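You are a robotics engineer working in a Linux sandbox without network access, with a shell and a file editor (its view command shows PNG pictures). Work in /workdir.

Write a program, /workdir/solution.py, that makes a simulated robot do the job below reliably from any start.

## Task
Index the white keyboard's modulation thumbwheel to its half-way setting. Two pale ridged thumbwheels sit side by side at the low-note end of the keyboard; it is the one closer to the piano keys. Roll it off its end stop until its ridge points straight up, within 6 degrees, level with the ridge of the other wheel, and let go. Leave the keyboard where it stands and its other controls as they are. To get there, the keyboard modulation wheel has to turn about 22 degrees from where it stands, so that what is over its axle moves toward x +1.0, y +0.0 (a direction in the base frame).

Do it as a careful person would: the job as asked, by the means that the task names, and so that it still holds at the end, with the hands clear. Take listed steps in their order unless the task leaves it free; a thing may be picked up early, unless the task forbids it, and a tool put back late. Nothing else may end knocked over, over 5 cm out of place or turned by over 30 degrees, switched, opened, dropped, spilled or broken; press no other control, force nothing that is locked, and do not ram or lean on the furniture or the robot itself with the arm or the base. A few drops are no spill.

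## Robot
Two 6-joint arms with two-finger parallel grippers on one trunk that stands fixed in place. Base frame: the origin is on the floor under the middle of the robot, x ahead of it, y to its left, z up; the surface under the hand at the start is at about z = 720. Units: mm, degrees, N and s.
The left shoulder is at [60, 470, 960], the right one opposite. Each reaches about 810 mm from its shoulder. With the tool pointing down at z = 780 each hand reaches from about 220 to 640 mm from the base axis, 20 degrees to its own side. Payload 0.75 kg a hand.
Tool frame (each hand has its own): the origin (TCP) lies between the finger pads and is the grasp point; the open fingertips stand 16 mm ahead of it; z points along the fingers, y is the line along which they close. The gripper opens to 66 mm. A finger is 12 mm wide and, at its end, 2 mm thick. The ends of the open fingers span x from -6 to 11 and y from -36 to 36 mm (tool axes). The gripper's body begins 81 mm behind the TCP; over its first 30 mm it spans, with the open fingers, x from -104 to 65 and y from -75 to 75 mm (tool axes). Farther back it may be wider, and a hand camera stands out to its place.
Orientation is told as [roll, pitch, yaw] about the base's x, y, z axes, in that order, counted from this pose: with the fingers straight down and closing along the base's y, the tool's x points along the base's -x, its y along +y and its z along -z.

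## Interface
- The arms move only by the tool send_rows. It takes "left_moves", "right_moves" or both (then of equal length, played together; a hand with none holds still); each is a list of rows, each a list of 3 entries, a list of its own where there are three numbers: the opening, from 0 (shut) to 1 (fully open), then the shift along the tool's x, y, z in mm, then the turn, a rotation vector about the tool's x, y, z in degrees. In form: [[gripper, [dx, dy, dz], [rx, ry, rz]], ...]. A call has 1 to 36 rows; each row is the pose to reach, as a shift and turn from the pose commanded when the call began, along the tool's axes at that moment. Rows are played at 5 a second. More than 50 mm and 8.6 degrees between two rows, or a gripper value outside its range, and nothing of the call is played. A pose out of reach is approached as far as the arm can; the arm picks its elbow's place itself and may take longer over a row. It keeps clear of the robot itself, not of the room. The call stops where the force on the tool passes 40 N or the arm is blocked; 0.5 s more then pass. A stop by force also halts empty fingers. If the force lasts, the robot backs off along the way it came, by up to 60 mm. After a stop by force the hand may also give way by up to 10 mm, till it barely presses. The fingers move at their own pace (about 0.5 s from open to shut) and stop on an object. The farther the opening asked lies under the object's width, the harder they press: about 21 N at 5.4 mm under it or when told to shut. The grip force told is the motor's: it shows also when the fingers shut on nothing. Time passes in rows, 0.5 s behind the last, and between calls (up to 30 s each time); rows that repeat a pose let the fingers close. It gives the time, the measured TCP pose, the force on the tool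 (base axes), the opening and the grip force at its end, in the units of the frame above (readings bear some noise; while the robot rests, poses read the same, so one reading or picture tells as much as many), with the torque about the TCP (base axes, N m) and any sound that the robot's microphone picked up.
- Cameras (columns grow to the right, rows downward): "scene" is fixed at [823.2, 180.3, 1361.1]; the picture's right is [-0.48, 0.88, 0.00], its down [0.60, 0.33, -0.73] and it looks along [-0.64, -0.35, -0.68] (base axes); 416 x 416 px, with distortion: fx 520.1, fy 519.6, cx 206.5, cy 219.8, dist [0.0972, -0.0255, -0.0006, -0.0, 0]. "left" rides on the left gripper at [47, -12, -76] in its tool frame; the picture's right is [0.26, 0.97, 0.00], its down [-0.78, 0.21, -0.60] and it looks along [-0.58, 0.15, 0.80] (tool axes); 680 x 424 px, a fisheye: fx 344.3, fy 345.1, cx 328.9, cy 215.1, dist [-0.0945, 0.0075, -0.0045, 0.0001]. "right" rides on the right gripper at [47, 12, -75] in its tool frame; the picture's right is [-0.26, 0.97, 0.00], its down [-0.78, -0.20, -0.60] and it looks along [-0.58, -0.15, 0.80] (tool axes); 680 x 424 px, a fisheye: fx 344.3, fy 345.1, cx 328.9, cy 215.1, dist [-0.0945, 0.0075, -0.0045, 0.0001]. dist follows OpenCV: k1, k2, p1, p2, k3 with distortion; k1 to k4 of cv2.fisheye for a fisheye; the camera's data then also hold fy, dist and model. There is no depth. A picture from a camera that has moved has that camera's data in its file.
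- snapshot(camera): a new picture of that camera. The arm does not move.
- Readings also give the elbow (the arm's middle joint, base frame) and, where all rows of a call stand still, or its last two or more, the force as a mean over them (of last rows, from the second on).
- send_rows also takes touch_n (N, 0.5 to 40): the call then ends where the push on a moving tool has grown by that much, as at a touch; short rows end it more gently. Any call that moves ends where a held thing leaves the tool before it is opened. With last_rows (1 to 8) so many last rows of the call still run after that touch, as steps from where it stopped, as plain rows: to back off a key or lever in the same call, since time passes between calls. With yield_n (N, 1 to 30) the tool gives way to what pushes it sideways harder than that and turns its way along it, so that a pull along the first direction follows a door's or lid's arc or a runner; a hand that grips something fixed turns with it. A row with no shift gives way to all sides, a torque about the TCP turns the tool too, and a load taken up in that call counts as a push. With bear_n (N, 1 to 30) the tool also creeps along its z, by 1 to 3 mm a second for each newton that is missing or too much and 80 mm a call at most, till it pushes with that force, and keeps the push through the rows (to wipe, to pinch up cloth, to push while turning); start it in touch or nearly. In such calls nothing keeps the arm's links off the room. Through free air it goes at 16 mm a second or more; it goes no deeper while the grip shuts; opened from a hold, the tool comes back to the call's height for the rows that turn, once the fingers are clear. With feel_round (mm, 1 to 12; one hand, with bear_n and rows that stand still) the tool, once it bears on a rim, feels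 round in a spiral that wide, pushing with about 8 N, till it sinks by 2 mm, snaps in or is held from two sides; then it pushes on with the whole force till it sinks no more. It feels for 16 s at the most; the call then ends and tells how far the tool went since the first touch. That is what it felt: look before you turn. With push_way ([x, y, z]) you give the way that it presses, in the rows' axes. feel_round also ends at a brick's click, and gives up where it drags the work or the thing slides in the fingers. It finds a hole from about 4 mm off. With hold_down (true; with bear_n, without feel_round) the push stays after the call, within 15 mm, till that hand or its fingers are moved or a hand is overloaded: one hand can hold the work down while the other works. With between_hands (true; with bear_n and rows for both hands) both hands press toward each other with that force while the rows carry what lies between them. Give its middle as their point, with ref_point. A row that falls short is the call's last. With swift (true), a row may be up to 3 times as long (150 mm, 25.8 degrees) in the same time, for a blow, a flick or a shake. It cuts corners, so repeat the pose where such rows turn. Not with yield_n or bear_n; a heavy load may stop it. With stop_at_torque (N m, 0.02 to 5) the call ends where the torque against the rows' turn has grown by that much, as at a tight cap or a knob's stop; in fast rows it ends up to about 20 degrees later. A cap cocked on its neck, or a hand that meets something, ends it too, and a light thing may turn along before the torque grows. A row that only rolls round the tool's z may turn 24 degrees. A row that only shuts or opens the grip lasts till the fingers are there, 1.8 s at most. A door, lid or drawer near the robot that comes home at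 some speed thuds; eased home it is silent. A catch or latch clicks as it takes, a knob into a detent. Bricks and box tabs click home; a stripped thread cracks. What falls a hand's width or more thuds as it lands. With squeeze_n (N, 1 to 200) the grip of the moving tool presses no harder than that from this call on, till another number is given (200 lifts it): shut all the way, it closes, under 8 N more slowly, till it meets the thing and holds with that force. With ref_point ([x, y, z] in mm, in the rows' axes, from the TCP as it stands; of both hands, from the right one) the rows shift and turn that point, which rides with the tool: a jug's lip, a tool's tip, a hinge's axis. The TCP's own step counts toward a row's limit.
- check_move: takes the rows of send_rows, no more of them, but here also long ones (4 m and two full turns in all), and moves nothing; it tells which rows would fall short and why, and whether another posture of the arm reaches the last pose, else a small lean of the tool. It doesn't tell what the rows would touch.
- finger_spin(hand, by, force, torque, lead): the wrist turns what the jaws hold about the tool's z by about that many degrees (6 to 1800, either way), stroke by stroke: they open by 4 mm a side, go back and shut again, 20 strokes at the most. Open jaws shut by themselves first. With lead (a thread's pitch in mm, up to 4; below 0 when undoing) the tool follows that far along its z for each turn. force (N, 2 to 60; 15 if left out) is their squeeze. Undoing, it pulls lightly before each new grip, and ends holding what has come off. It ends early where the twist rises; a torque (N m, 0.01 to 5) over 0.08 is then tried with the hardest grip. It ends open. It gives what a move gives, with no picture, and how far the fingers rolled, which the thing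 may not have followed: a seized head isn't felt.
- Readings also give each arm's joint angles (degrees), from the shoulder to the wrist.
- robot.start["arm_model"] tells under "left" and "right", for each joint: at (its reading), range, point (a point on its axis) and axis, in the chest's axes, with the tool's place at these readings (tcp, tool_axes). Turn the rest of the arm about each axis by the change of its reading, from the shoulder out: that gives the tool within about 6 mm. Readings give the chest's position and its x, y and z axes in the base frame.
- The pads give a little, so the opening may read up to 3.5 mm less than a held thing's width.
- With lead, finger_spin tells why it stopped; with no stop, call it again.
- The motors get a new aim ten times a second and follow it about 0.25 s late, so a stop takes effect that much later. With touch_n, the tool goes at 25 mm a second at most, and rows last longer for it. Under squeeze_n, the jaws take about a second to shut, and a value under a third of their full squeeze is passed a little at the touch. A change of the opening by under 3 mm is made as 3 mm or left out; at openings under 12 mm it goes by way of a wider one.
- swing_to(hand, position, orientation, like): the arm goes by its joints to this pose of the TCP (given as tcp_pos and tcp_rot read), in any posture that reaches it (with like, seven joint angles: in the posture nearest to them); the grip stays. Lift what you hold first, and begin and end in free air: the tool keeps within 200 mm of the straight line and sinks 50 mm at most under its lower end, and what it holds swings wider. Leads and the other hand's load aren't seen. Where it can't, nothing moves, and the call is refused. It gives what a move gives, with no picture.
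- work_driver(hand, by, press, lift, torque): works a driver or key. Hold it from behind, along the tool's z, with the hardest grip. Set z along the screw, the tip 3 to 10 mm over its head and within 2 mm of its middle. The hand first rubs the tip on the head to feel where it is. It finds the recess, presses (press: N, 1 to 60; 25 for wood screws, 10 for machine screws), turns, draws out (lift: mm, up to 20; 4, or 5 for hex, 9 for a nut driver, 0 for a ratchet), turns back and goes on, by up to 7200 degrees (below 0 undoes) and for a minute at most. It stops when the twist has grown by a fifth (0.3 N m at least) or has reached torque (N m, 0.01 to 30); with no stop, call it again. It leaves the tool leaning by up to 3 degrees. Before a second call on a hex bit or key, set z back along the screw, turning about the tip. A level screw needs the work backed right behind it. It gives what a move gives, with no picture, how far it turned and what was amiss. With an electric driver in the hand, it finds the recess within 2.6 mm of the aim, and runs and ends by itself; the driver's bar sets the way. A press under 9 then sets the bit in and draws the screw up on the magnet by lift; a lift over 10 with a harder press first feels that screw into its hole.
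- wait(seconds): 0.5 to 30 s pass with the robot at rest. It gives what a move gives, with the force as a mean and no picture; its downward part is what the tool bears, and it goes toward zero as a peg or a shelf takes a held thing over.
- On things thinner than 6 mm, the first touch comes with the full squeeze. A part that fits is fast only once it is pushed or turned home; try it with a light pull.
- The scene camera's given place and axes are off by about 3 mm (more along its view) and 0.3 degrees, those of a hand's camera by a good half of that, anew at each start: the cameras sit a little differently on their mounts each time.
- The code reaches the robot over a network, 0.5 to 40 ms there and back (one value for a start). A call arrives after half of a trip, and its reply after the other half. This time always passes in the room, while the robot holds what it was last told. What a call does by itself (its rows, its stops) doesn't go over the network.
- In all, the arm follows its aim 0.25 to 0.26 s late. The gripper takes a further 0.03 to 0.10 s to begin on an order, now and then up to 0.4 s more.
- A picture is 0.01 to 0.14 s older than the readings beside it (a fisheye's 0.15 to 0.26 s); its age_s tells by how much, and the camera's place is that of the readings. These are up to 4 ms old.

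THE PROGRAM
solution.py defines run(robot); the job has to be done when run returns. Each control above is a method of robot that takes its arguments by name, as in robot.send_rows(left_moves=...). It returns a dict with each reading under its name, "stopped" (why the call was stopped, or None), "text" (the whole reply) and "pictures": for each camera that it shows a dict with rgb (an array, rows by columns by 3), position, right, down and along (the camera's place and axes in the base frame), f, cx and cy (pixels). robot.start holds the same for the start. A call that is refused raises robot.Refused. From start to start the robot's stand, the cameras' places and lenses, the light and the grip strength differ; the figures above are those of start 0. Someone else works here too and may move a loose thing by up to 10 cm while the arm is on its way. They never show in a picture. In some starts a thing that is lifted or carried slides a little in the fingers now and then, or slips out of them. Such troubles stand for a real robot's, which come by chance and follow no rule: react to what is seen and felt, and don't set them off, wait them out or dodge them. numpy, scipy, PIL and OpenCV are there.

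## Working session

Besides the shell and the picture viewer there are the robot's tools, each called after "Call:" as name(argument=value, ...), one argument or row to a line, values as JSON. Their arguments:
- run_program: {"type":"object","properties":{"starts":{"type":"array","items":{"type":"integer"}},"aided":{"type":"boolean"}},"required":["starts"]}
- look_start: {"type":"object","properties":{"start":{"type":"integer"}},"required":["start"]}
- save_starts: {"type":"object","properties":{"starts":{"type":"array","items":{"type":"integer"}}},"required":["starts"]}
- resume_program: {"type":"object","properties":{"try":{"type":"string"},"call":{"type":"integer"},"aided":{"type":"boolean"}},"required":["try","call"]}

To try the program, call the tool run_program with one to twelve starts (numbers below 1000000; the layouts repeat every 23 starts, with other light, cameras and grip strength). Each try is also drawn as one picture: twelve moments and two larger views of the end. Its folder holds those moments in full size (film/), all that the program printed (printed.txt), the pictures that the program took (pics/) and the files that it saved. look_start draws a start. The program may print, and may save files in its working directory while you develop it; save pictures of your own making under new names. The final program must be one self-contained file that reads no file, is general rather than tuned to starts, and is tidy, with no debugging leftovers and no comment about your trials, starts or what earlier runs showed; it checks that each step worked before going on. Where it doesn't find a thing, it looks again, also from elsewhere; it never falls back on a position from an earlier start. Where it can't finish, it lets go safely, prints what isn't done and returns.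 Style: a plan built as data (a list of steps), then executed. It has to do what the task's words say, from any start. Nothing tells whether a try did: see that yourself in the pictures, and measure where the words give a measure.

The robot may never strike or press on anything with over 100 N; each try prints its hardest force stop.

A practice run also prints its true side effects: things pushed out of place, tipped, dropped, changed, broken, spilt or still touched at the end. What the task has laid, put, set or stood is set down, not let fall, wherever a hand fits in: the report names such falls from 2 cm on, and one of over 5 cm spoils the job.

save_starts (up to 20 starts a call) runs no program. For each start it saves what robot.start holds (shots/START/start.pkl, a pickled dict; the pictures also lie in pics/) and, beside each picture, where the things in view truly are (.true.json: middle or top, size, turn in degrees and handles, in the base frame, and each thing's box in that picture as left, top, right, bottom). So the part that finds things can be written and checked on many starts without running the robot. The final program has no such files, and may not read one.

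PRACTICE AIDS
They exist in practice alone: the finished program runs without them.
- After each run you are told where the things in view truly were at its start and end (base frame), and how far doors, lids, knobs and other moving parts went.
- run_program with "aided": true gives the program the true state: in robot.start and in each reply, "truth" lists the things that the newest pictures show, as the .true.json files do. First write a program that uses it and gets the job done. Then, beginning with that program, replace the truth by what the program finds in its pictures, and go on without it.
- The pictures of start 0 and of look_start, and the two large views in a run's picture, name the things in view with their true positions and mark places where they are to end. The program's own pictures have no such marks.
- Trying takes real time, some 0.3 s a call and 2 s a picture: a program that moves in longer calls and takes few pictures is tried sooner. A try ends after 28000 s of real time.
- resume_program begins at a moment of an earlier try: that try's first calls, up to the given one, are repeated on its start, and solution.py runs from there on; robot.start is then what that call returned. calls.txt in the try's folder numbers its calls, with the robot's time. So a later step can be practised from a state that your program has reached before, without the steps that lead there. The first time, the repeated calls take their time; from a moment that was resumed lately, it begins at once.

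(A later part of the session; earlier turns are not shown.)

View /workdir/v/a.png

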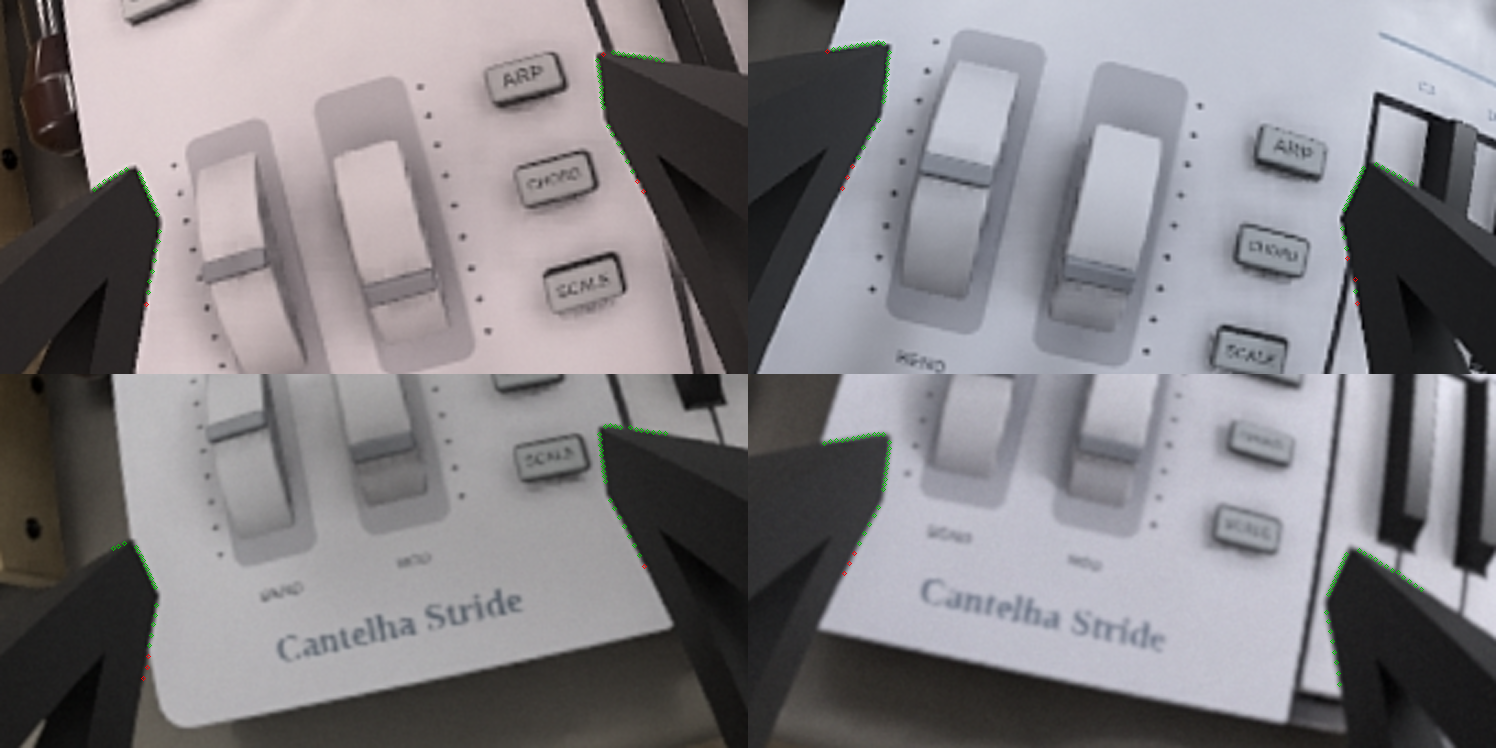

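```bash
cd /workdir && ls && cat vis.py && cat vis2.py
```

```text
an1.py
an2.py
an3.py
an4.py
an5.py
an6.py
an7.py
an8.py
ba.py
ba2.py
base.py
cam.py
ctl.py
e1.py
fits.pkl
fits2.pkl
kin.py
mk.sh
pics
runs
shots
solution.py
start0
v
vis.py
vis2.py
import cv2
import numpy as np
from scipy.spatial.transform import Rotation

def turn(rotvec_deg):
    return Rotation.from_rotvec(np.asarray(rotvec_deg, float), degrees=True).as_matrix()

def frame(rotation, origin):
    pose = np.eye(4)
    pose[:3, :3], pose[:3, 3] = rotation, origin
    return pose

def carry(pose, points):
    return np.asarray(points, float) @ pose[:3, :3].T + pose[:3, 3]

inv = np.linalg.inv

class View:
    def __init__(self, picture):
        self.picture = picture
        self.grey = picture["rgb"].astype(np.float32).mean(axis=2) + 1.0
        axes = np.column_stack([picture[k] for k in ("right", "down", "along")])
        self.read_pose = frame(Rotation.from_matrix(axes).as_matrix(), picture["position"])

    def pixels(self, pose, points):
        p, k = self.picture, self.picture["dist"]
        x, y, z = np.moveaxis(carry(inv(pose), points), -1, 0)
        r = np.hypot(x, y) + 1e-9
        angle = np.arctan2(r, z)
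        if p["model"] == "fisheye":
            a2 = angle ** 2
            s = angle * (1 + a2 * (k[0] + a2 * (k[1] + a2 * (k[2] + a2 * k[3])))) / r
            u, v = x * s, y * s
        else:
            z = np.maximum(z, 1e-3)
            a, b, r2 = x / z, y / z, (r / z) ** 2
            s = 1 + r2 * (k[0] + r2 * (k[1] + r2 * k[4]))
            u = a * s + 2 * k[2] * a * b + k[3] * (r2 + 2 * a * a)
            v = b * s + 2 * k[3] * a * b + k[2] * (r2 + 2 * b * b)
        uv = np.stack([p["cx"] + p["f"] * u, p["cy"] + p["fy"] * v], axis=-1)
        limit = 1.02 if p["model"] == "fisheye" else 0.8
        return np.where((angle < limit)[..., None], uv, -1e3)

    def sample(self, uv, blur=0.0):
        image = cv2.GaussianBlur(self.grey, (0, 0), blur) if blur else self.grey
        flat = np.asarray(uv, np.float32).reshape(len(uv), -1, 2)
        out = cv2.remap(image, flat[..., 0], flat[..., 1], cv2.INTER_LINEAR, borderValue=np.nan)
        return out.reshape(np.shape(uv)[:-1])

BLACK_KEYS = (-71, -93.5, -131, -153.5, -176)
def sketch(step, yaw):
    fine, half = 2, 160
    size = 2 * half * fine
    tone, known = np.zeros((2, size, size), np.float32)
    def box(image, x0, x1, y0, y1, value):
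        image[int((x0 + half) * fine):int((x1 + half) * fine), int((y0 + half) * fine):int((y1 + half) * fine)] = value
    box(known, -68, 75, -145, 72, 1)
    tone[:] = 0.5
    box(tone, -58, 100, -48.5, 61, 1)
    box(tone, -50, 100, -160, 0, 1)
    box(tone, -50, 38, -50.5, -48.5, 0.2)
    box(tone, 36, 38, -160, -48.5, 0.3)
    for y in BLACK_KEYS[:4]:
        box(tone, -11, 38, y - 5.5, y + 5.5, 0.15)
    for y in np.arange(-71, -150, -20.4):
        box(tone, -50, 38 if abs(y + 112) < 5 else -11, y - 0.5, y + 0.5, 0.3)
    for y in (0, 28):
        box(tone, -28, 28, y - 9, y + 9, 0.75)
        box(tone, -19, 19, y - 6, y + 6, 0.92)
    for x, y, a, b in [(-20, -32, 4, 7), (0, -32, 4, 7), (20, -32, 4, 7), (64, 8, 5, 10), (64, 34, 5, 10)]:
        box(tone, x - a, x + a, y - b, y + b, 0.65)
    box(tone, -48, -44, -20, 31, 0.8)
    spin = cv2.getRotationMatrix2D((size / 2 - 0.5, size / 2 - 0.5), yaw, 1)
    n = int(2 * half / step) | 1
    return [cv2.resize(cv2.warpAffine(a, spin, (size, size), borderMode=cv2.BORDER_REPLICATE), (n, n), interpolation=cv2.INTER_AREA) for a in (tone, known)], 2 * half / n

def detail(image, valid, step):
    def mean(sigma):
        return cv2.GaussianBlur(image * valid, (0, 0), sigma / step) / (cv2.GaussianBlur(valid, (0, 0), sigma / step) + 1e-4)
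    return (mean(1.8) - mean(9)) * valid

def search_panel(view, pose, centre, reach, yaws, heights=(0,), mask=None):
    best = (-1, None)
    for height in heights:
        _, step = sketch(2.0, 0)
        n = int((reach + 100) / step)
        axis = np.arange(-n, n + 1) * step
        x, y = np.meshgrid(centre[0] + axis, centre[1] + axis, indexing="ij")
        uv = view.pixels(pose, np.stack([x, y, np.full_like(x, centre[2] + height)], -1))
        top = view.sample(uv, 0.8)
        valid = np.isfinite(top).astype(np.float32)
        if mask is not None:
            valid *= cv2.remap(mask, *np.moveaxis(uv.astype(np.float32), -1, 0), cv2.INTER_NEAREST)
        top = detail(np.nan_to_num(top), valid, step)
        for yaw in yaws:
            (tone, known), _ = sketch(2.0, yaw)
            tone = detail(tone, known, step)
            def sweep(a, b): return cv2.filter2D(a, -1, b, borderType=cv2.BORDER_CONSTANT)
            area = sweep(valid, known)
            score = sweep(top, tone) / np.sqrt(np.maximum(sweep(top * top, known) * sweep(valid, tone * tone), 1.0))
            share = area / known.sum()
            score *= np.clip(share / 0.5, 0, 1)
            score[(abs(x - centre[0]) > reach) | (abs(y - centre[1]) > reach)] = -1
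            i = np.unravel_index(score.argmax(), score.shape)
            if score[i] > best[0]:
                best = (float(score[i]), frame(turn([0, 0, yaw]), [x[i], y[i], centre[2] + height]))
    return best
from vis import *
STEP, LINE, DOT = range(3)

def strung(kind, start, end, count):
    start, end = np.array(start, float), np.array(end, float)
    way = (end - start) / np.linalg.norm(end - start)
    return [[kind, *point, *way] for point in np.linspace(start, end, count)]

def panel_marks():
    marks = []
    for y in (0.0, 28.06):
        for s in (1, -1):
            marks += strung(STEP, (s * 28.07 - 0.1, y - s * 5, 0), (s * 28.07 - 0.1, y + s * 5, 0), 6)
            for x in (21, -21):
                marks += strung(STEP, (x + s * 3, y + s * 9.32, 0), (x - s * 3, y + s * 9.32, 0), 4)
    marks += strung(STEP, (-50, 61.4, -0.75), (100, 61.4, -0.75), 31)
    marks += strung(STEP, (-58.86, -45, -0.5), (-58.86, 52, -0.5), 20)
    marks += strung(STEP, (35, -48.8, 0), (-46, -48.8, 0), 21)
    for y in (-58, -82, -105, -119):
        marks += strung(STEP, (38.84, y - 3, 0), (38.84, y + 3, 0), 3)
    marks += strung(LINE, (52.48, -52, 0), (52.48, -120, 0), 14)
    for y in (-71.25, -91.74, -112.23):
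        marks += strung(LINE, (-46, y, -2), (-16, y, -2), 7)
    for y in (-12.0, 40.3):
        marks += strung(DOT, (-24, y, 0), (24, y, 0), 9)
    return np.array(marks)

FP=dict(bx=-1.,bz=16.,t=1.,dx=.27,dy=.5,ex=.3,ey=0.)
def finger_marks(width,P=FP):
    marks=[]
    for s in (1,-1):
        y=s*width/2
        front,back=np.array([9,y,16.]),np.array([P['bx'],y,P['bz']])
        outer=front+[0,s*P['t'],0]
        up,low=np.array([P['dx'],s*P['dy'],-1]),np.array([-P['ex'],s*P['ey'],-1])
        for a,b,n in ((outer+16*up,outer+2*up,12),(front+.15*(back-front),front+.85*(back-front),10),(back+2*low,back+16*low,8)):
            marks+=strung(STEP,*((a,b) if s>0 else (b,a)),n)
    return np.array(marks)

def peak(response):
    i=np.clip(response.argmax(axis=1),1,response.shape[1]-2); r=np.arange(len(i))
    a,b,c=response[r,i-1],response[r,i],response[r,i+1]
    ok=(b>=a)&(b>=c)
    return i+np.clip(0.5*(a-c)/np.minimum(a-2*b+c,-1e-9),-1,1),np.where(ok,b,0)

def measure(view,pose,model,reach):
    kind,pts,way=model[:,0],model[:,1:4],model[:,4:]
    uv=view.pixels(pose,pts)
    tang=view.pixels(pose,pts+0.5*way)-uv
    tang/=np.linalg.norm(tang,axis=1,keepdims=True)+1e-9
    n=np.stack([tang[:,1],-tang[:,0]],1)
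    white=np.nanpercentile(view.sample(uv[:,None]-4*n[:,None]),75)
    pad=6
    offs=np.arange(-2*reach-pad,2*reach+pad+1)/2
    grid=uv[:,None,None]+offs[None,:,None,None]*n[:,None,None]+np.array([-1.5,0,1.5])[None,None,:,None]*tang[:,None,None]
    prof=view.sample(grid,0.7).mean(2)
    def at(k): return prof[:,pad+k:len(offs)-pad+k]
    step=(at(-2)-at(2))/white; line=(0.5*(at(-4)+at(4))-at(0))*(np.minimum(at(-6),at(6))>0.45*white)/white
    resp=np.where((kind==STEP)[:,None],step,line)
    resp=np.nan_to_num(resp*(at(-5)>0.45*white))
    o=offs[pad:-pad]
    i,s=peak(resp*np.exp(-0.5*(o/(1.2*reach))**2) if reach>2 else resp)
    d=o[0]+i/2
    good=(kind!=DOT)&(s>0.03)
    idx=list(np.flatnonzero(good));tgt=list((uv+d[:,None]*n)[good]);nn=list(n[good])
    dots=np.flatnonzero(kind==DOT)
    if reach<=5 and len(dots):
        o=np.arange(-2*reach,2*reach+1)/2
        win=np.stack(np.meshgrid(o,o),-1)
        g=uv[dots,None,None]+win
        wide=view.sample(g,2.2)
        blob=np.nan_to_num((wide-view.sample(g,0.9))/wide*(wide>0.5*white))
        for k,b in zip(dots,blob):
            r,c=np.unravel_index(b.argmax(),b.shape)
            (cu,),(su,)=peak(b[r][None]);(cv,),(sv,)=peak(b[:,c][None])
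            if min(su,sv)>0.025:
                t=uv[k]+o[0]+np.array([cu,cv])/2
                idx+=[k,k];tgt+=[t,t];nn+=[np.array([1.,0]),np.array([0,1.])]
    return np.array(idx,int),np.array(tgt).reshape(-1,2),np.array(nn).reshape(-1,2)

def nudge(pose,x):
    return frame(turn(x[:3]),x[3:])@pose

def fit(view,pose,model,reaches=(10,7,5,3,2,2),prior=(4.,10.)):
    start=pose; pts=model[:,1:4]; x=np.zeros(6)
    W=np.diag([1/prior[0]]*3+[1/prior[1]]*3)
    for reach in reaches:
        idx,tgt,n=measure(view,nudge(start,x),model,reach)
        if len(idx)<20: return None
        def res(x): return ((view.pixels(nudge(start,x),pts[idx])-tgt)*n).sum(1)
        for it in range(5):
            r=res(x); J=np.stack([(res(x+1e-3*e)-r)/1e-3 for e in np.eye(6)],1)
            scale=max(0.25*reach,0.5)
            w=1/(1+(r/scale)**2)/(0.8*scale)**2
            H=J.T@(w[:,None]*J)+W@W
            x=x-np.linalg.solve(H,J.T@(w*r)+W@W@x)
    r=res(x)
    return nudge(start,x),dict(idx=idx,tgt=tgt,n=n,r=r,cov=np.linalg.inv(H))
```

```bash
cd /workdir && cat ctl.py && cat e1.py && cat mk.sh && cat kin.py && cat ba2.py
```

```text
from vis2 import *
import pickle
np.set_printoptions(precision=2,suppress=True,linewidth=200)
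MODEL=panel_marks()
DOWN=np.diag([-1.,1.,-1.])
def tool_axes(rpy): return Rotation.from_euler('xyz',rpy,degrees=True).as_matrix()@DOWN
def rotvec(R): return Rotation.from_matrix(R).as_rotvec(degrees=True)
def leaning(a): return turn([0,-a,0])@np.diag([1.,-1.,-1.])
LOG=[]
class Hand:
    def __init__(s,robot,side):
        s.robot,s.side,s.reading=robot,side,robot.start
        s.aim=s.read_pose(); s.opening=1.0
        s.mount=inv(s.aim)@View(robot.start['pictures'][side]).read_pose
    def read_pose(s): return frame(tool_axes(s.reading[s.side+'_tcp_rot']),s.reading[s.side+'_tcp_pos'])
    def move(s,goal,opening=None,stride=30,rest=1,**kw):
        if opening is not None: s.opening=opening
        d=inv(s.aim)@goal; shift,spin=d[:3,3],rotvec(d[:3,:3])
        n=int(max(1,np.ceil(np.linalg.norm(shift)/stride),np.ceil(np.linalg.norm(spin)/7)))
        rows=[[s.opening,(shift*min(k,n)/n).tolist(),(spin*min(k,n)/n).tolist()] for k in range(1,n+1+rest)]
        s.reading=s.robot.send_rows(**{s.side+'_moves':rows},**kw); s.aim=goal
        if s.reading['stopped'] or 'reach' in s.reading['text']: print(s.reading['text']); raise RuntimeError('short')
    def shift(s,d,**kw): s.move(frame(np.eye(3),d)@s.aim,**kw)
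    def look(s,tag=''):
        r=s.robot.snapshot(camera=s.side); v=View(r['pictures'][s.side])
        s.truth=[o for o in r.get('truth',[]) if 'modulation' in o['name']]
        LOG.append(dict(tag=tag,pic=v.picture,reading={k:x for k,x in s.reading.items() if k not in('pictures','truth')},aim=s.aim.copy(),truth=s.truth,side=s.side,mount=s.mount))
        return v
class Job:
    def __init__(s,robot):
        s.robot=robot
        v=View(robot.start['pictures']['scene'])
        sc,s.panel=search_panel(v,v.read_pose,(500,0,758),330,range(-30,31,5))
        side='right' if s.panel[1,3]<5 else 'left'; s.sg=sg=1 if side=='left' else -1
        s.h=h=Hand(robot,side); o=Hand(robot,'left' if sg<0 else 'right')
        o.move(frame(DOWN,[330,-sg*330,1020]),stride=40)
        h.move(frame(tool_axes([0,0,-sg*90]),[380,sg*200,960]),stride=40,rest=0)
        h.move(frame(tool_axes([0,0,-sg*179]),[400,sg*160,930]),stride=40,rest=0)
        s.seen=None; s.tip=np.array([0.,0,16])
    def goto_read(s,p,lean=38,**kw):
        R=leaning(lean); s.h.move(s.panel@frame(R,np.array(p)-R@s.tip),**kw)
    def locate(s,tag=''):
        v=s.view=s.h.look(tag)
        if s.seen is None:
            sc,s.seen=search_panel(v,v.read_pose,s.panel[:3,3],120,range(-15,16,3),(-12,0,12))
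        s.cam,s.info=fit(v,inv(s.seen)@v.read_pose,MODEL)
        s.seen=v.read_pose@inv(s.cam); s.tool=s.cam@inv(s.h.mount)
        LOG[-1].update(cam=s.cam,tool=s.tool)
        s.at=carry(s.tool,s.tip)
        return s.at
    def correct(s,p,lean=38,**kw):
        Rp=s.panel[:3,:3]; dR=Rp@leaning(lean)@s.tool[:3,:3].T@Rp.T
        tip=carry(s.h.aim,s.tip)+Rp@(np.array(p)-s.at); R=dR@s.h.aim[:3,:3]
        s.h.move(frame(R,tip-R@s.tip),**kw)
    def show(s,tag):
        h=s.h
        print(tag,'tip',s.at,'rot',rotvec(s.tool[:3,:3]@leaning(38).T),'read-aim',carry(h.read_pose(),s.tip)-carry(h.aim,s.tip),'q',np.delete(h.reading[h.side+'_joint angles'],2),'n',(abs(s.info['r'])<.5).sum(),[t['now'] for t in h.truth])
def run(robot):
    j=Job(robot);h=j.h
    j.goto_read([-55,0,95]); j.locate('high'); j.show('high')
    j.correct([-45,0,65]); j.locate('mid'); j.show('mid')
    j.correct([-38,0,50]); j.locate('cal'); j.show('cal')
    h.move(h.aim,opening=18/66,rest=4); j.locate('cal2'); j.show('cal2')
    for k in range(4):
        h.shift([3,0,-3]); j.locate('d'); j.show('d')
    for k in range(6):
        h.shift([1,0,-1]); j.locate('d1'); j.show('d1')
    for k in range(10):
        h.shift([1.5,0,0.3]); j.locate('f'); j.show('f')
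    for k in range(2):
        h.reading=robot.wait(seconds=2); j.locate('w'); j.show('w')
    for k in range(8):
        h.shift([0,0,4]); j.locate('u'); j.show('u')
    pickle.dump(LOG,open('log.pkl','wb'))
#!/bin/bash
# usage: mk.sh experiment.py
( cat vis.py; grep -v '^from vis' vis2.py; grep -v '^from vis' ctl.py; cat $1 ) > solution.py
import numpy as np,pickle
from scipy.spatial.transform import Rotation as Rot
from scipy.optimize import least_squares
s=pickle.load(open('shots/0/start.pkl','rb'))
AM=s['arm_model']
def fk(side,q,AM=AM):
    m=AM[side]; R=np.eye(3); t=np.zeros(3); ax=[];pt=[]
    for i in range(7):
        a=np.array(m['axis'][i]);p=np.array(m['point'][i])
        if not a.any(): continue
        a=a/np.linalg.norm(a)
        ax.append(R@a);pt.append(R@p+t)
        Ri=Rot.from_rotvec(a*np.radians(q[i]-m['at'][i])).as_matrix()
        t=t+R@(p-Ri@p); R=R@Ri
    P=R@np.array(m['tcp'])+t
    J=np.array([np.r_[np.cross(a,P-p),a] for a,p in zip(ax,pt)]).T
    return P+[0,0,960],R@np.array(m['tool_axes']).T,J
def ik(side,p,R,q0=None):
    best=None
    for q6 in ([-150,-50,50,150] if q0 is None else [None]):
        q=np.array([45,40,0,60,0,50,q6],float) if q0 is None else np.array(q0,float)
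        def f(x):
            P,Rr,_=fk(side,x); return np.r_[P-p,200*Rot.from_matrix(Rr@R.T).as_rotvec(),x[2]]
        rg=np.array(AM[side]['range']);rg[2]=[-1,1]
        r=least_squares(f,q,bounds=(rg[:,0],rg[:,1]))
        if best is None or r.cost<best.cost-1e-6: best=r
    return best.x,best.cost
def lean(a,az,spin):
    # a: lean; az: azimuth of the lean; spin 0: camera on the far side
    a,az=np.radians([a,az])
    z=np.array([np.sin(a)*np.cos(az),np.sin(a)*np.sin(az),-np.cos(a)])
    x=np.array([np.cos(a)*np.cos(az),np.cos(a)*np.sin(az),np.sin(a)])
    return np.c_[x,np.cross(z,x),z]@Rot.from_rotvec([0,0,np.radians(spin)]).as_matrix()
if __name__=='__main__':
    np.set_printoptions(precision=1,suppress=True,linewidth=200)
    for y in (-60,-10,40):
      for a,az,sp in [(35,0,0),(40,0,0),(35,20,0),(35,45,0),(35,45,45),(35,45,-45),(30,45,0),(25,45,0),(40,0,90),(40,0,-90),(35,45,180)]:
        R=lean(a,az,sp);p=np.array([500,y,765])-R@[8,0,16]
        q,c=ik('right',p,R); print(y,a,az,sp,q,round(c,1))
from ctl import *
data=[]
for run,side in (('003_start5','right'),('003_start4','left')):
    L=pickle.load(open(f'runs/{run}/log.pkl','rb'))
    for k in (1,2,3):
        l=L[k]; v=View(l['rep']['pictures'][side])
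        mount=inv(frame(tool_axes(l['last'][side+'_tcp_rot']),l['last'][side+'_tcp_pos']))@v.read_pose
        data.append([run,v,l['last'][side+'_width'],mount])
for s in (0,1,2):
    L=pickle.load(open(f'runs/004_start{s}/log.pkl','rb'))
    for k in (1,2):
        l=L[k]; data.append([s,View(l['pic']),l['reading'][l['side']+'_width'],l['mount']])
l=L[10];c,i=fit(View(l['pic']),l['cam'],MODEL);print('panel',(abs(i['r'])<.5).sum(),len(i['r']))
P=dict(FP);keys=list(P)[:-1];poses=[d[3] for d in data]
for rnd in range(5):
    obs=[]
    for k,d in enumerate(data):
        poses[k],i=fit(d[1],d[3],finger_marks(d[2],P),(12,8,5,3,2,2) if rnd>1 else (12,8,6),(.3,3)); obs.append(i)
    for it in range(4):
        S=np.eye(len(keys))*1e-3;g=np.zeros(len(keys));st=[]
        for k,(d,i) in enumerate(zip(data,obs)):
            pts=finger_marks(d[2],P)[:,1:4]; dp=[]
            for kk in keys:
                Q=dict(P);Q[kk]+=1e-3; dp.append(finger_marks(d[2],Q)[:,1:4])
            def res(pose,pts): return ((d[1].pixels(pose,pts[i['idx']])-i['tgt'])*i['n']).sum(1)
            r=res(poses[k],pts); i['r']=r
            A=np.stack([(res(nudge(poses[k],1e-3*e),pts)-r)/1e-3 for e in np.eye(6)],1)
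            B=np.stack([(res(poses[k],p)-r)/1e-3 for p in dp],1)
            w=(1/(1+(r/(.4 if rnd>1 else 2))**2))[:,None]
            W=np.diag([4.]*3+[0]*3); x0=np.r_[rotvec(poses[k][:3,:3]@d[3][:3,:3].T),0,0,0]
            Hi=np.linalg.inv(A.T@(w*A)+W); C=A.T@(w*B); b=A.T@(w[:,0]*r)+W@x0
            S+=B.T@(w*B)-C.T@Hi@C; g+=B.T@(w[:,0]*r)-C.T@Hi@b; st.append((Hi,C,b))
        dd=-np.linalg.solve(S,g)
        for kk,x in zip(keys,dd): P[kk]+=x
        for k,(Hi,C,b) in enumerate(st): poses[k]=nudge(poses[k],-Hi@(b+C@dd))
    print({k:round(float(P[k]),3) for k in keys},np.median(abs(np.concatenate([i['r'] for i in obs]))))
print(np.sqrt(np.diag(np.linalg.inv(S)))*.2)
ims=[]
for d,pose,i in zip(data,poses,obs):
    E=d[3]@inv(pose)
    print(d[0],d[2],'tip in told tool frame',carry(E,[9,0,16]),rotvec(E[:3,:3]),len(i['r']),(abs(i['r'])<.5).sum())
    im=cv2.resize(d[1].picture['rgb'][90:260,160:500],None,fx=2.2,fy=2.2,interpolation=cv2.INTER_CUBIC)
    for p,r in zip(i['tgt'],i['r']): cv2.circle(im,tuple(((p-[160,90]+.5)*2.2).astype(int)),2,(0,200,0) if abs(r)<.5 else (255,0,0),1)
    ims.append(im)
cv2.imwrite('v/a.png',np.vstack([np.hstack([ims[a],ims[b]]) for a,b in ((1,4),(7,9))])[...,::-1])
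```

```bash
cd /workdir && ls runs runs/004_start0 runs/004_start0/pics | head -90; cat runs/004_start0/printed.txt | cut -c1-220
```

```text
runs:
002_start0
003_start4
003_start5
004_start0
004_start1
004_start2

runs/004_start0:
calls.txt
film
film.png
log.pkl
pics
printed.txt
solution.py

runs/004_start0/pics:
000_left.json
000_left.png
000_right.json
000_right.png
000_scene.json
000_scene.png
007_right.json
007_right.png
009_right.json
009_right.png
011_right.json
011_right.png
013_right.json
013_right.png
016_right.json
016_right.png
018_right.json
018_right.png
020_right.json
020_right.png
022_right.json
022_right.png
024_right.json
024_right.png
027_right.json
027_right.png
029_right.json
029_right.png
031_right.json
031_right.png
033_right.json
033_right.png
035_right.json
035_right.png
038_right.json
038_right.png
040_right.json
040_right.png
042_right.json
042_right.png
044_right.json
044_right.png
046_right.json
046_right.png
049_right.json
049_right.png
051_right.json
051_right.png
053_right.json
053_right.png
055_right.json
055_right.png
057_right.json
057_right.png
060_right.json
060_right.png
062_right.json
062_right.png
064_right.json
064_right.png
066_right.json
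066_right.png
069_right.json
069_right.png
071_right.json
071_right.png
073_right.json
073_right.png
075_right.json
075_right.png
077_right.json
077_right.png
high tip [-59.39  -0.46 101.69] rot [-5.87 -1.86  7.95] read-aim [-0.29 -4.36  2.49] q [ 56.9  34.5  85.2 -45.   47.6 -95.4] n 187 [-22.0]
mid tip [-45.3    1.96  65.42] rot [-0.13 -0.13  0.81] read-aim [-1.03 -2.62  3.11] q [ 55.3  39.8  82.3 -44.3  45.  -86.3] n 188 [-22.0]
cal tip [-38.19   0.39  48.94] rot [ 0.29 -0.05 -0.07] read-aim [-0.97 -2.84  2.3 ] q [ 54.5  42.1  81.3 -45.   43.9 -85.3] n 171 [-22.0]
cal2 tip [-36.82   1.23  48.92] rot [ 0.46 -0.14 -0.18] read-aim [ 0.23 -2.32  2.5 ] q [ 54.4  42.2  81.  -44.9  43.9 -85.4] n 151 [-22.0]
d tip [-34.01   0.42  45.46] rot [ 0.35 -0.08 -0.43] read-aim [ 0.   -3.09  2.18] q [ 54.1  42.9  80.5 -44.8  43.8 -85.5] n 147 [-22.0]
d tip [-32.04   1.69  41.97] rot [ 0.41  0.   -0.43] read-aim [-0.99 -1.78  1.69] q [ 54.   43.7  79.8 -44.8  43.7 -85.5] n 145 [-22.0]
d tip [-29.16   1.3   39.73] rot [ 0.45 -0.02 -0.43] read-aim [-1.19 -2.15  2.59] q [ 53.7  44.1  79.4 -44.8  43.5 -85.7] n 141 [-22.0]
d tip [-26.07   2.04  35.92] rot [ 0.36 -0.   -0.38] read-aim [-1.   -1.29  1.68] q [ 53.5  45.   78.5 -44.8  43.4 -86. ] n 137 [-22.0]
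d1 tip [-24.76   2.09  35.28] rot [ 0.39 -0.06 -0.36] read-aim [-0.79 -1.36  1.89] q [ 53.3  45.1  78.3 -44.8  43.3 -86.1] n 135 [-22.0]
d1 tip [-23.59   2.09  33.81] rot [ 0.38 -0.05 -0.42] read-aim [-0.69 -1.48  1.49] q [ 53.2  45.4  78.1 -44.8  43.2 -86.1] n 138 [-22.0]
d1 tip [-22.23   2.15  33.59] rot [ 0.41 -0.04 -0.37] read-aim [-0.39 -1.38  2.39] q [ 53.1  45.6  77.8 -44.8  43.2 -86.3] n 138 [-22.0]
d1 tip [-21.65   2.06  33.68] rot [ 0.48 -0.04 -0.38] read-aim [-0.69 -1.45  3.49] q [ 53.1  45.6  77.8 -44.8  43.2 -86.3] n 140 [-22.0]
d1 tip [-20.35   2.24  31.44] rot [ 0.42 -0.   -0.36] read-aim [-0.59 -1.08  1.99] q [ 53.   46.1  77.3 -44.7  43.1 -86.4] n 137 [-22.0]
d1 tip [-19.05   2.28  30.9 ] rot [ 0.44  0.07 -0.38] read-aim [-0.29 -1.28  2.49] q [ 52.8  46.2  77.1 -44.7  43.1 -86.6] n 143 [-22.0]
f tip [-17.7    2.24  30.37] rot [ 0.47  0.09 -0.34] read-aim [ 0.01 -1.16  2.09] q [ 52.7  46.4  76.7 -44.5  43.1 -86.9] n 143 [-22.0]
f tip [-15.99   2.29  29.88] rot [ 0.49  0.13 -0.3 ] read-aim [-0.39 -0.96  1.09] q [ 52.6  46.7  76.4 -44.5  43.1 -87.1] n 144 [-22.0]
f tip [-14.52   3.13  31.25] rot [ 0.57  0.1  -0.21] read-aim [-0.49 -0.03  2.09] q [ 52.5  46.7  76.1 -44.2  43.1 -87.5] n 143 [-22.0]
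f tip [-12.42   3.05  31.69] rot [ 0.61  0.08 -0.21] read-aim [ 0.12 -0.41  2.19] q [ 52.3  46.8  75.7 -44.1  43.1 -87.9] n 138 [-22.0]
f tip [-11.05   2.6   32.  ] rot [ 0.61  0.11 -0.25] read-aim [ 0.02 -0.81  2.09] q [ 52.1  46.9  75.6 -44.   43.1 -88.1] n 137 [-22.0]
f tip [-9.9   2.83 32.46] rot [ 0.68  0.12 -0.18] read-aim [ 0.22 -0.78  2.29] q [ 52.   47.   75.3 -43.8  43.1 -88.5] n 132 [-22.0]
f tip [-7.96  4.11 32.87] rot [ 0.82  0.14 -0.08] read-aim [0.13 0.78 2.2 ] q [ 51.9  47.2  74.7 -43.5  43.1 -88.9] n 132 [-22.0]
f tip [-6.68  4.38 33.35] rot [ 0.84  0.09 -0.07] read-aim [-0.07  1.18  2.5 ] q [ 51.8  47.3  74.3 -43.3  43.2 -89.2] n 130 [-22.0]
f tip [-4.91  4.18 33.96] rot [ 0.84  0.13 -0.09] read-aim [0.43 0.98 2.7 ] q [ 51.7  47.4  74.1 -43.2  43.2 -89.6] n 128 [-22.0]
f tip [-3.31  3.99 34.48] rot [ 0.85  0.11 -0.12] read-aim [0.13 0.86 2.9 ] q [ 51.5  47.5  73.8 -43.   43.3 -89.9] n 123 [-22.0]
w tip [-2.86  4.11 34.65] rot [ 0.91  0.08 -0.16] read-aim [0.53 0.99 3.1 ] q [ 51.5  47.6  73.6 -43.   43.3 -89.9] n 122 [-22.0]
w tip [-2.53  4.17 34.69] rot [ 0.91  0.08 -0.2 ] read-aim [0.83 0.97 3.3 ] q [ 51.5  47.6  73.5 -42.9  43.4 -89.9] n 124 [-22.0]
u tip [-3.07  3.51 34.2 ] rot [ 0.64  0.22 -0.15] read-aim [ 0.29  0.22 -1.43] q [ 51.5  47.6  73.5 -42.7  43.6 -90.3] n 126 [-22.0]
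u tip [-3.73  2.2  33.75] rot [ 0.2   0.47 -0.23] read-aim [-0.47 -1.16 -5.47] q [ 51.5  47.6  73.5 -42.4  44.  -90.8] n 125 [-22.0]
u tip [-4.25  1.2  33.48] rot [-0.12  0.73 -0.17] read-aim [ -1.13  -1.94 -10.01] q [ 51.4  47.6  73.5 -42.1  44.3 -91.2] n 121 [-22.0]
u tip [-4.78  0.39 33.26] rot [-0.42  0.96 -0.17] read-aim [ -1.59  -2.71 -14.26] q [ 51.4  47.6  73.4 -41.8  44.6 -91.7] n 122 [-22.0]
u tip [-5.53 -0.82 32.98] rot [-0.71  1.18 -0.26] read-aim [ -2.25  -3.68 -18.5 ] q [ 51.4  47.6  73.4 -41.4  45.  -92.1] n 120 [-22.0]
u tip [-6.13 -1.83 33.2 ] rot [-1.01  1.42 -0.32] read-aim [ -2.99  -4.55 -22.02] q [ 51.4  47.5  73.4 -41.1  45.3 -92.5] n 126 [-22.0]
u tip [-5.97 -1.75 36.7 ] rot [-1.06  1.41 -0.27] read-aim [ -3.    -4.46 -23.02] q [ 51.4  47.2  73.3 -40.9  45.6 -92.9] n 126 [-22.0]
u tip [-5.78 -1.84 40.98] rot [-1.13  1.38 -0.34] read-aim [ -2.8   -4.66 -22.52] q [ 51.4  46.7  73.2 -40.6  46.  -93.4] n 125 [-22.0]
```

View /workdir/runs/004_start0/film.png

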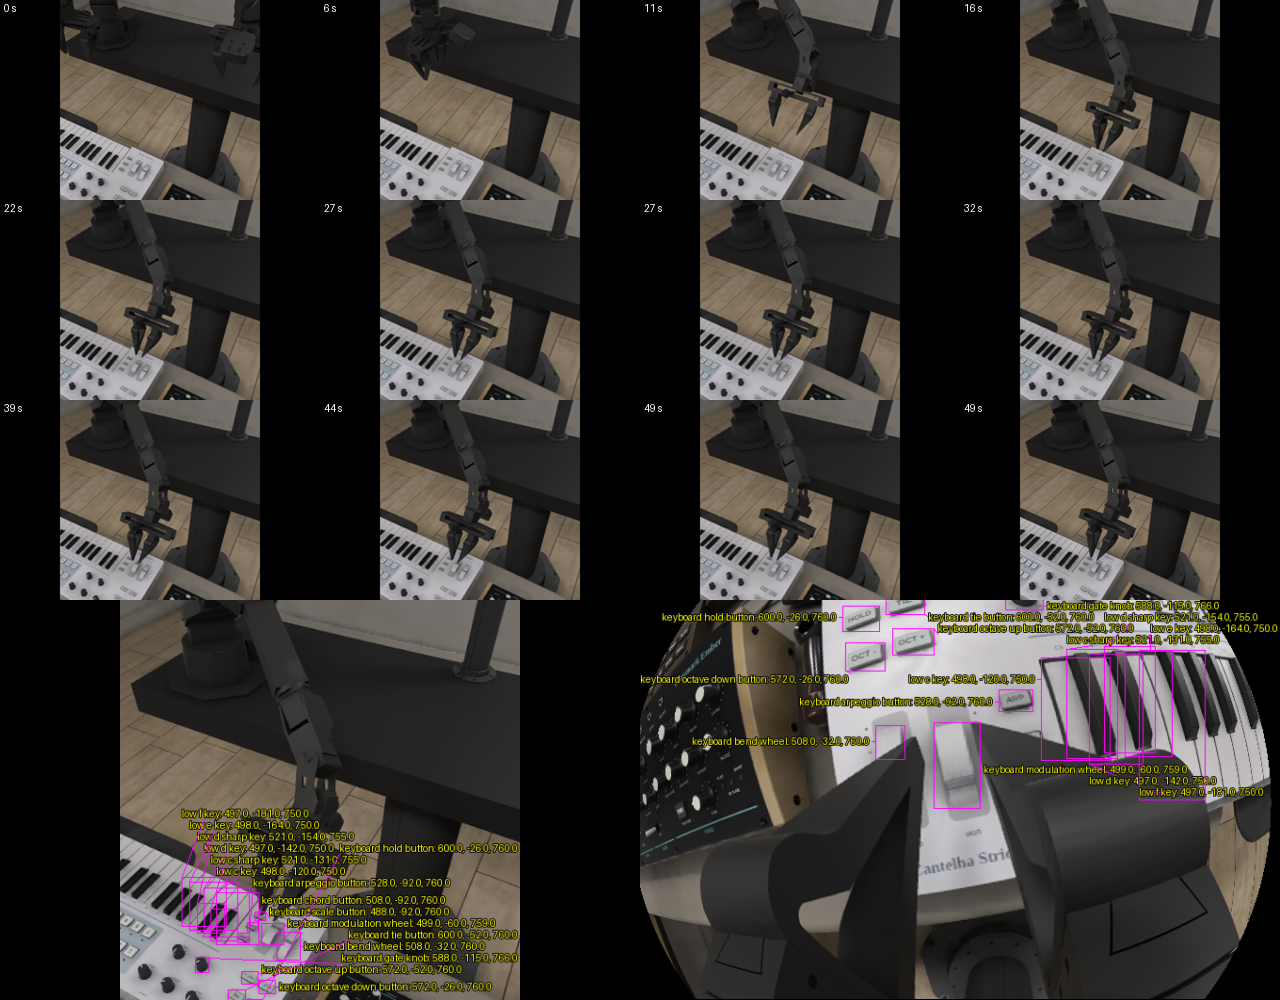

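```bash
cd /workdir && python3 -c "
import cv2,numpy as np
ims=[]
for s in (0,1,2):
    import glob
    side=[f for f in sorted(glob.glob(f'runs/004_start{s}/pics/011_*.png'))][0]
    a=cv2.imread(side); b=cv2.imread(side.replace('011','035'))
    ims.append(np.hstack([a,b]))
cv2.imwrite('v/a.png',np.vstack(ims))
"
```

```text
(no output)
```

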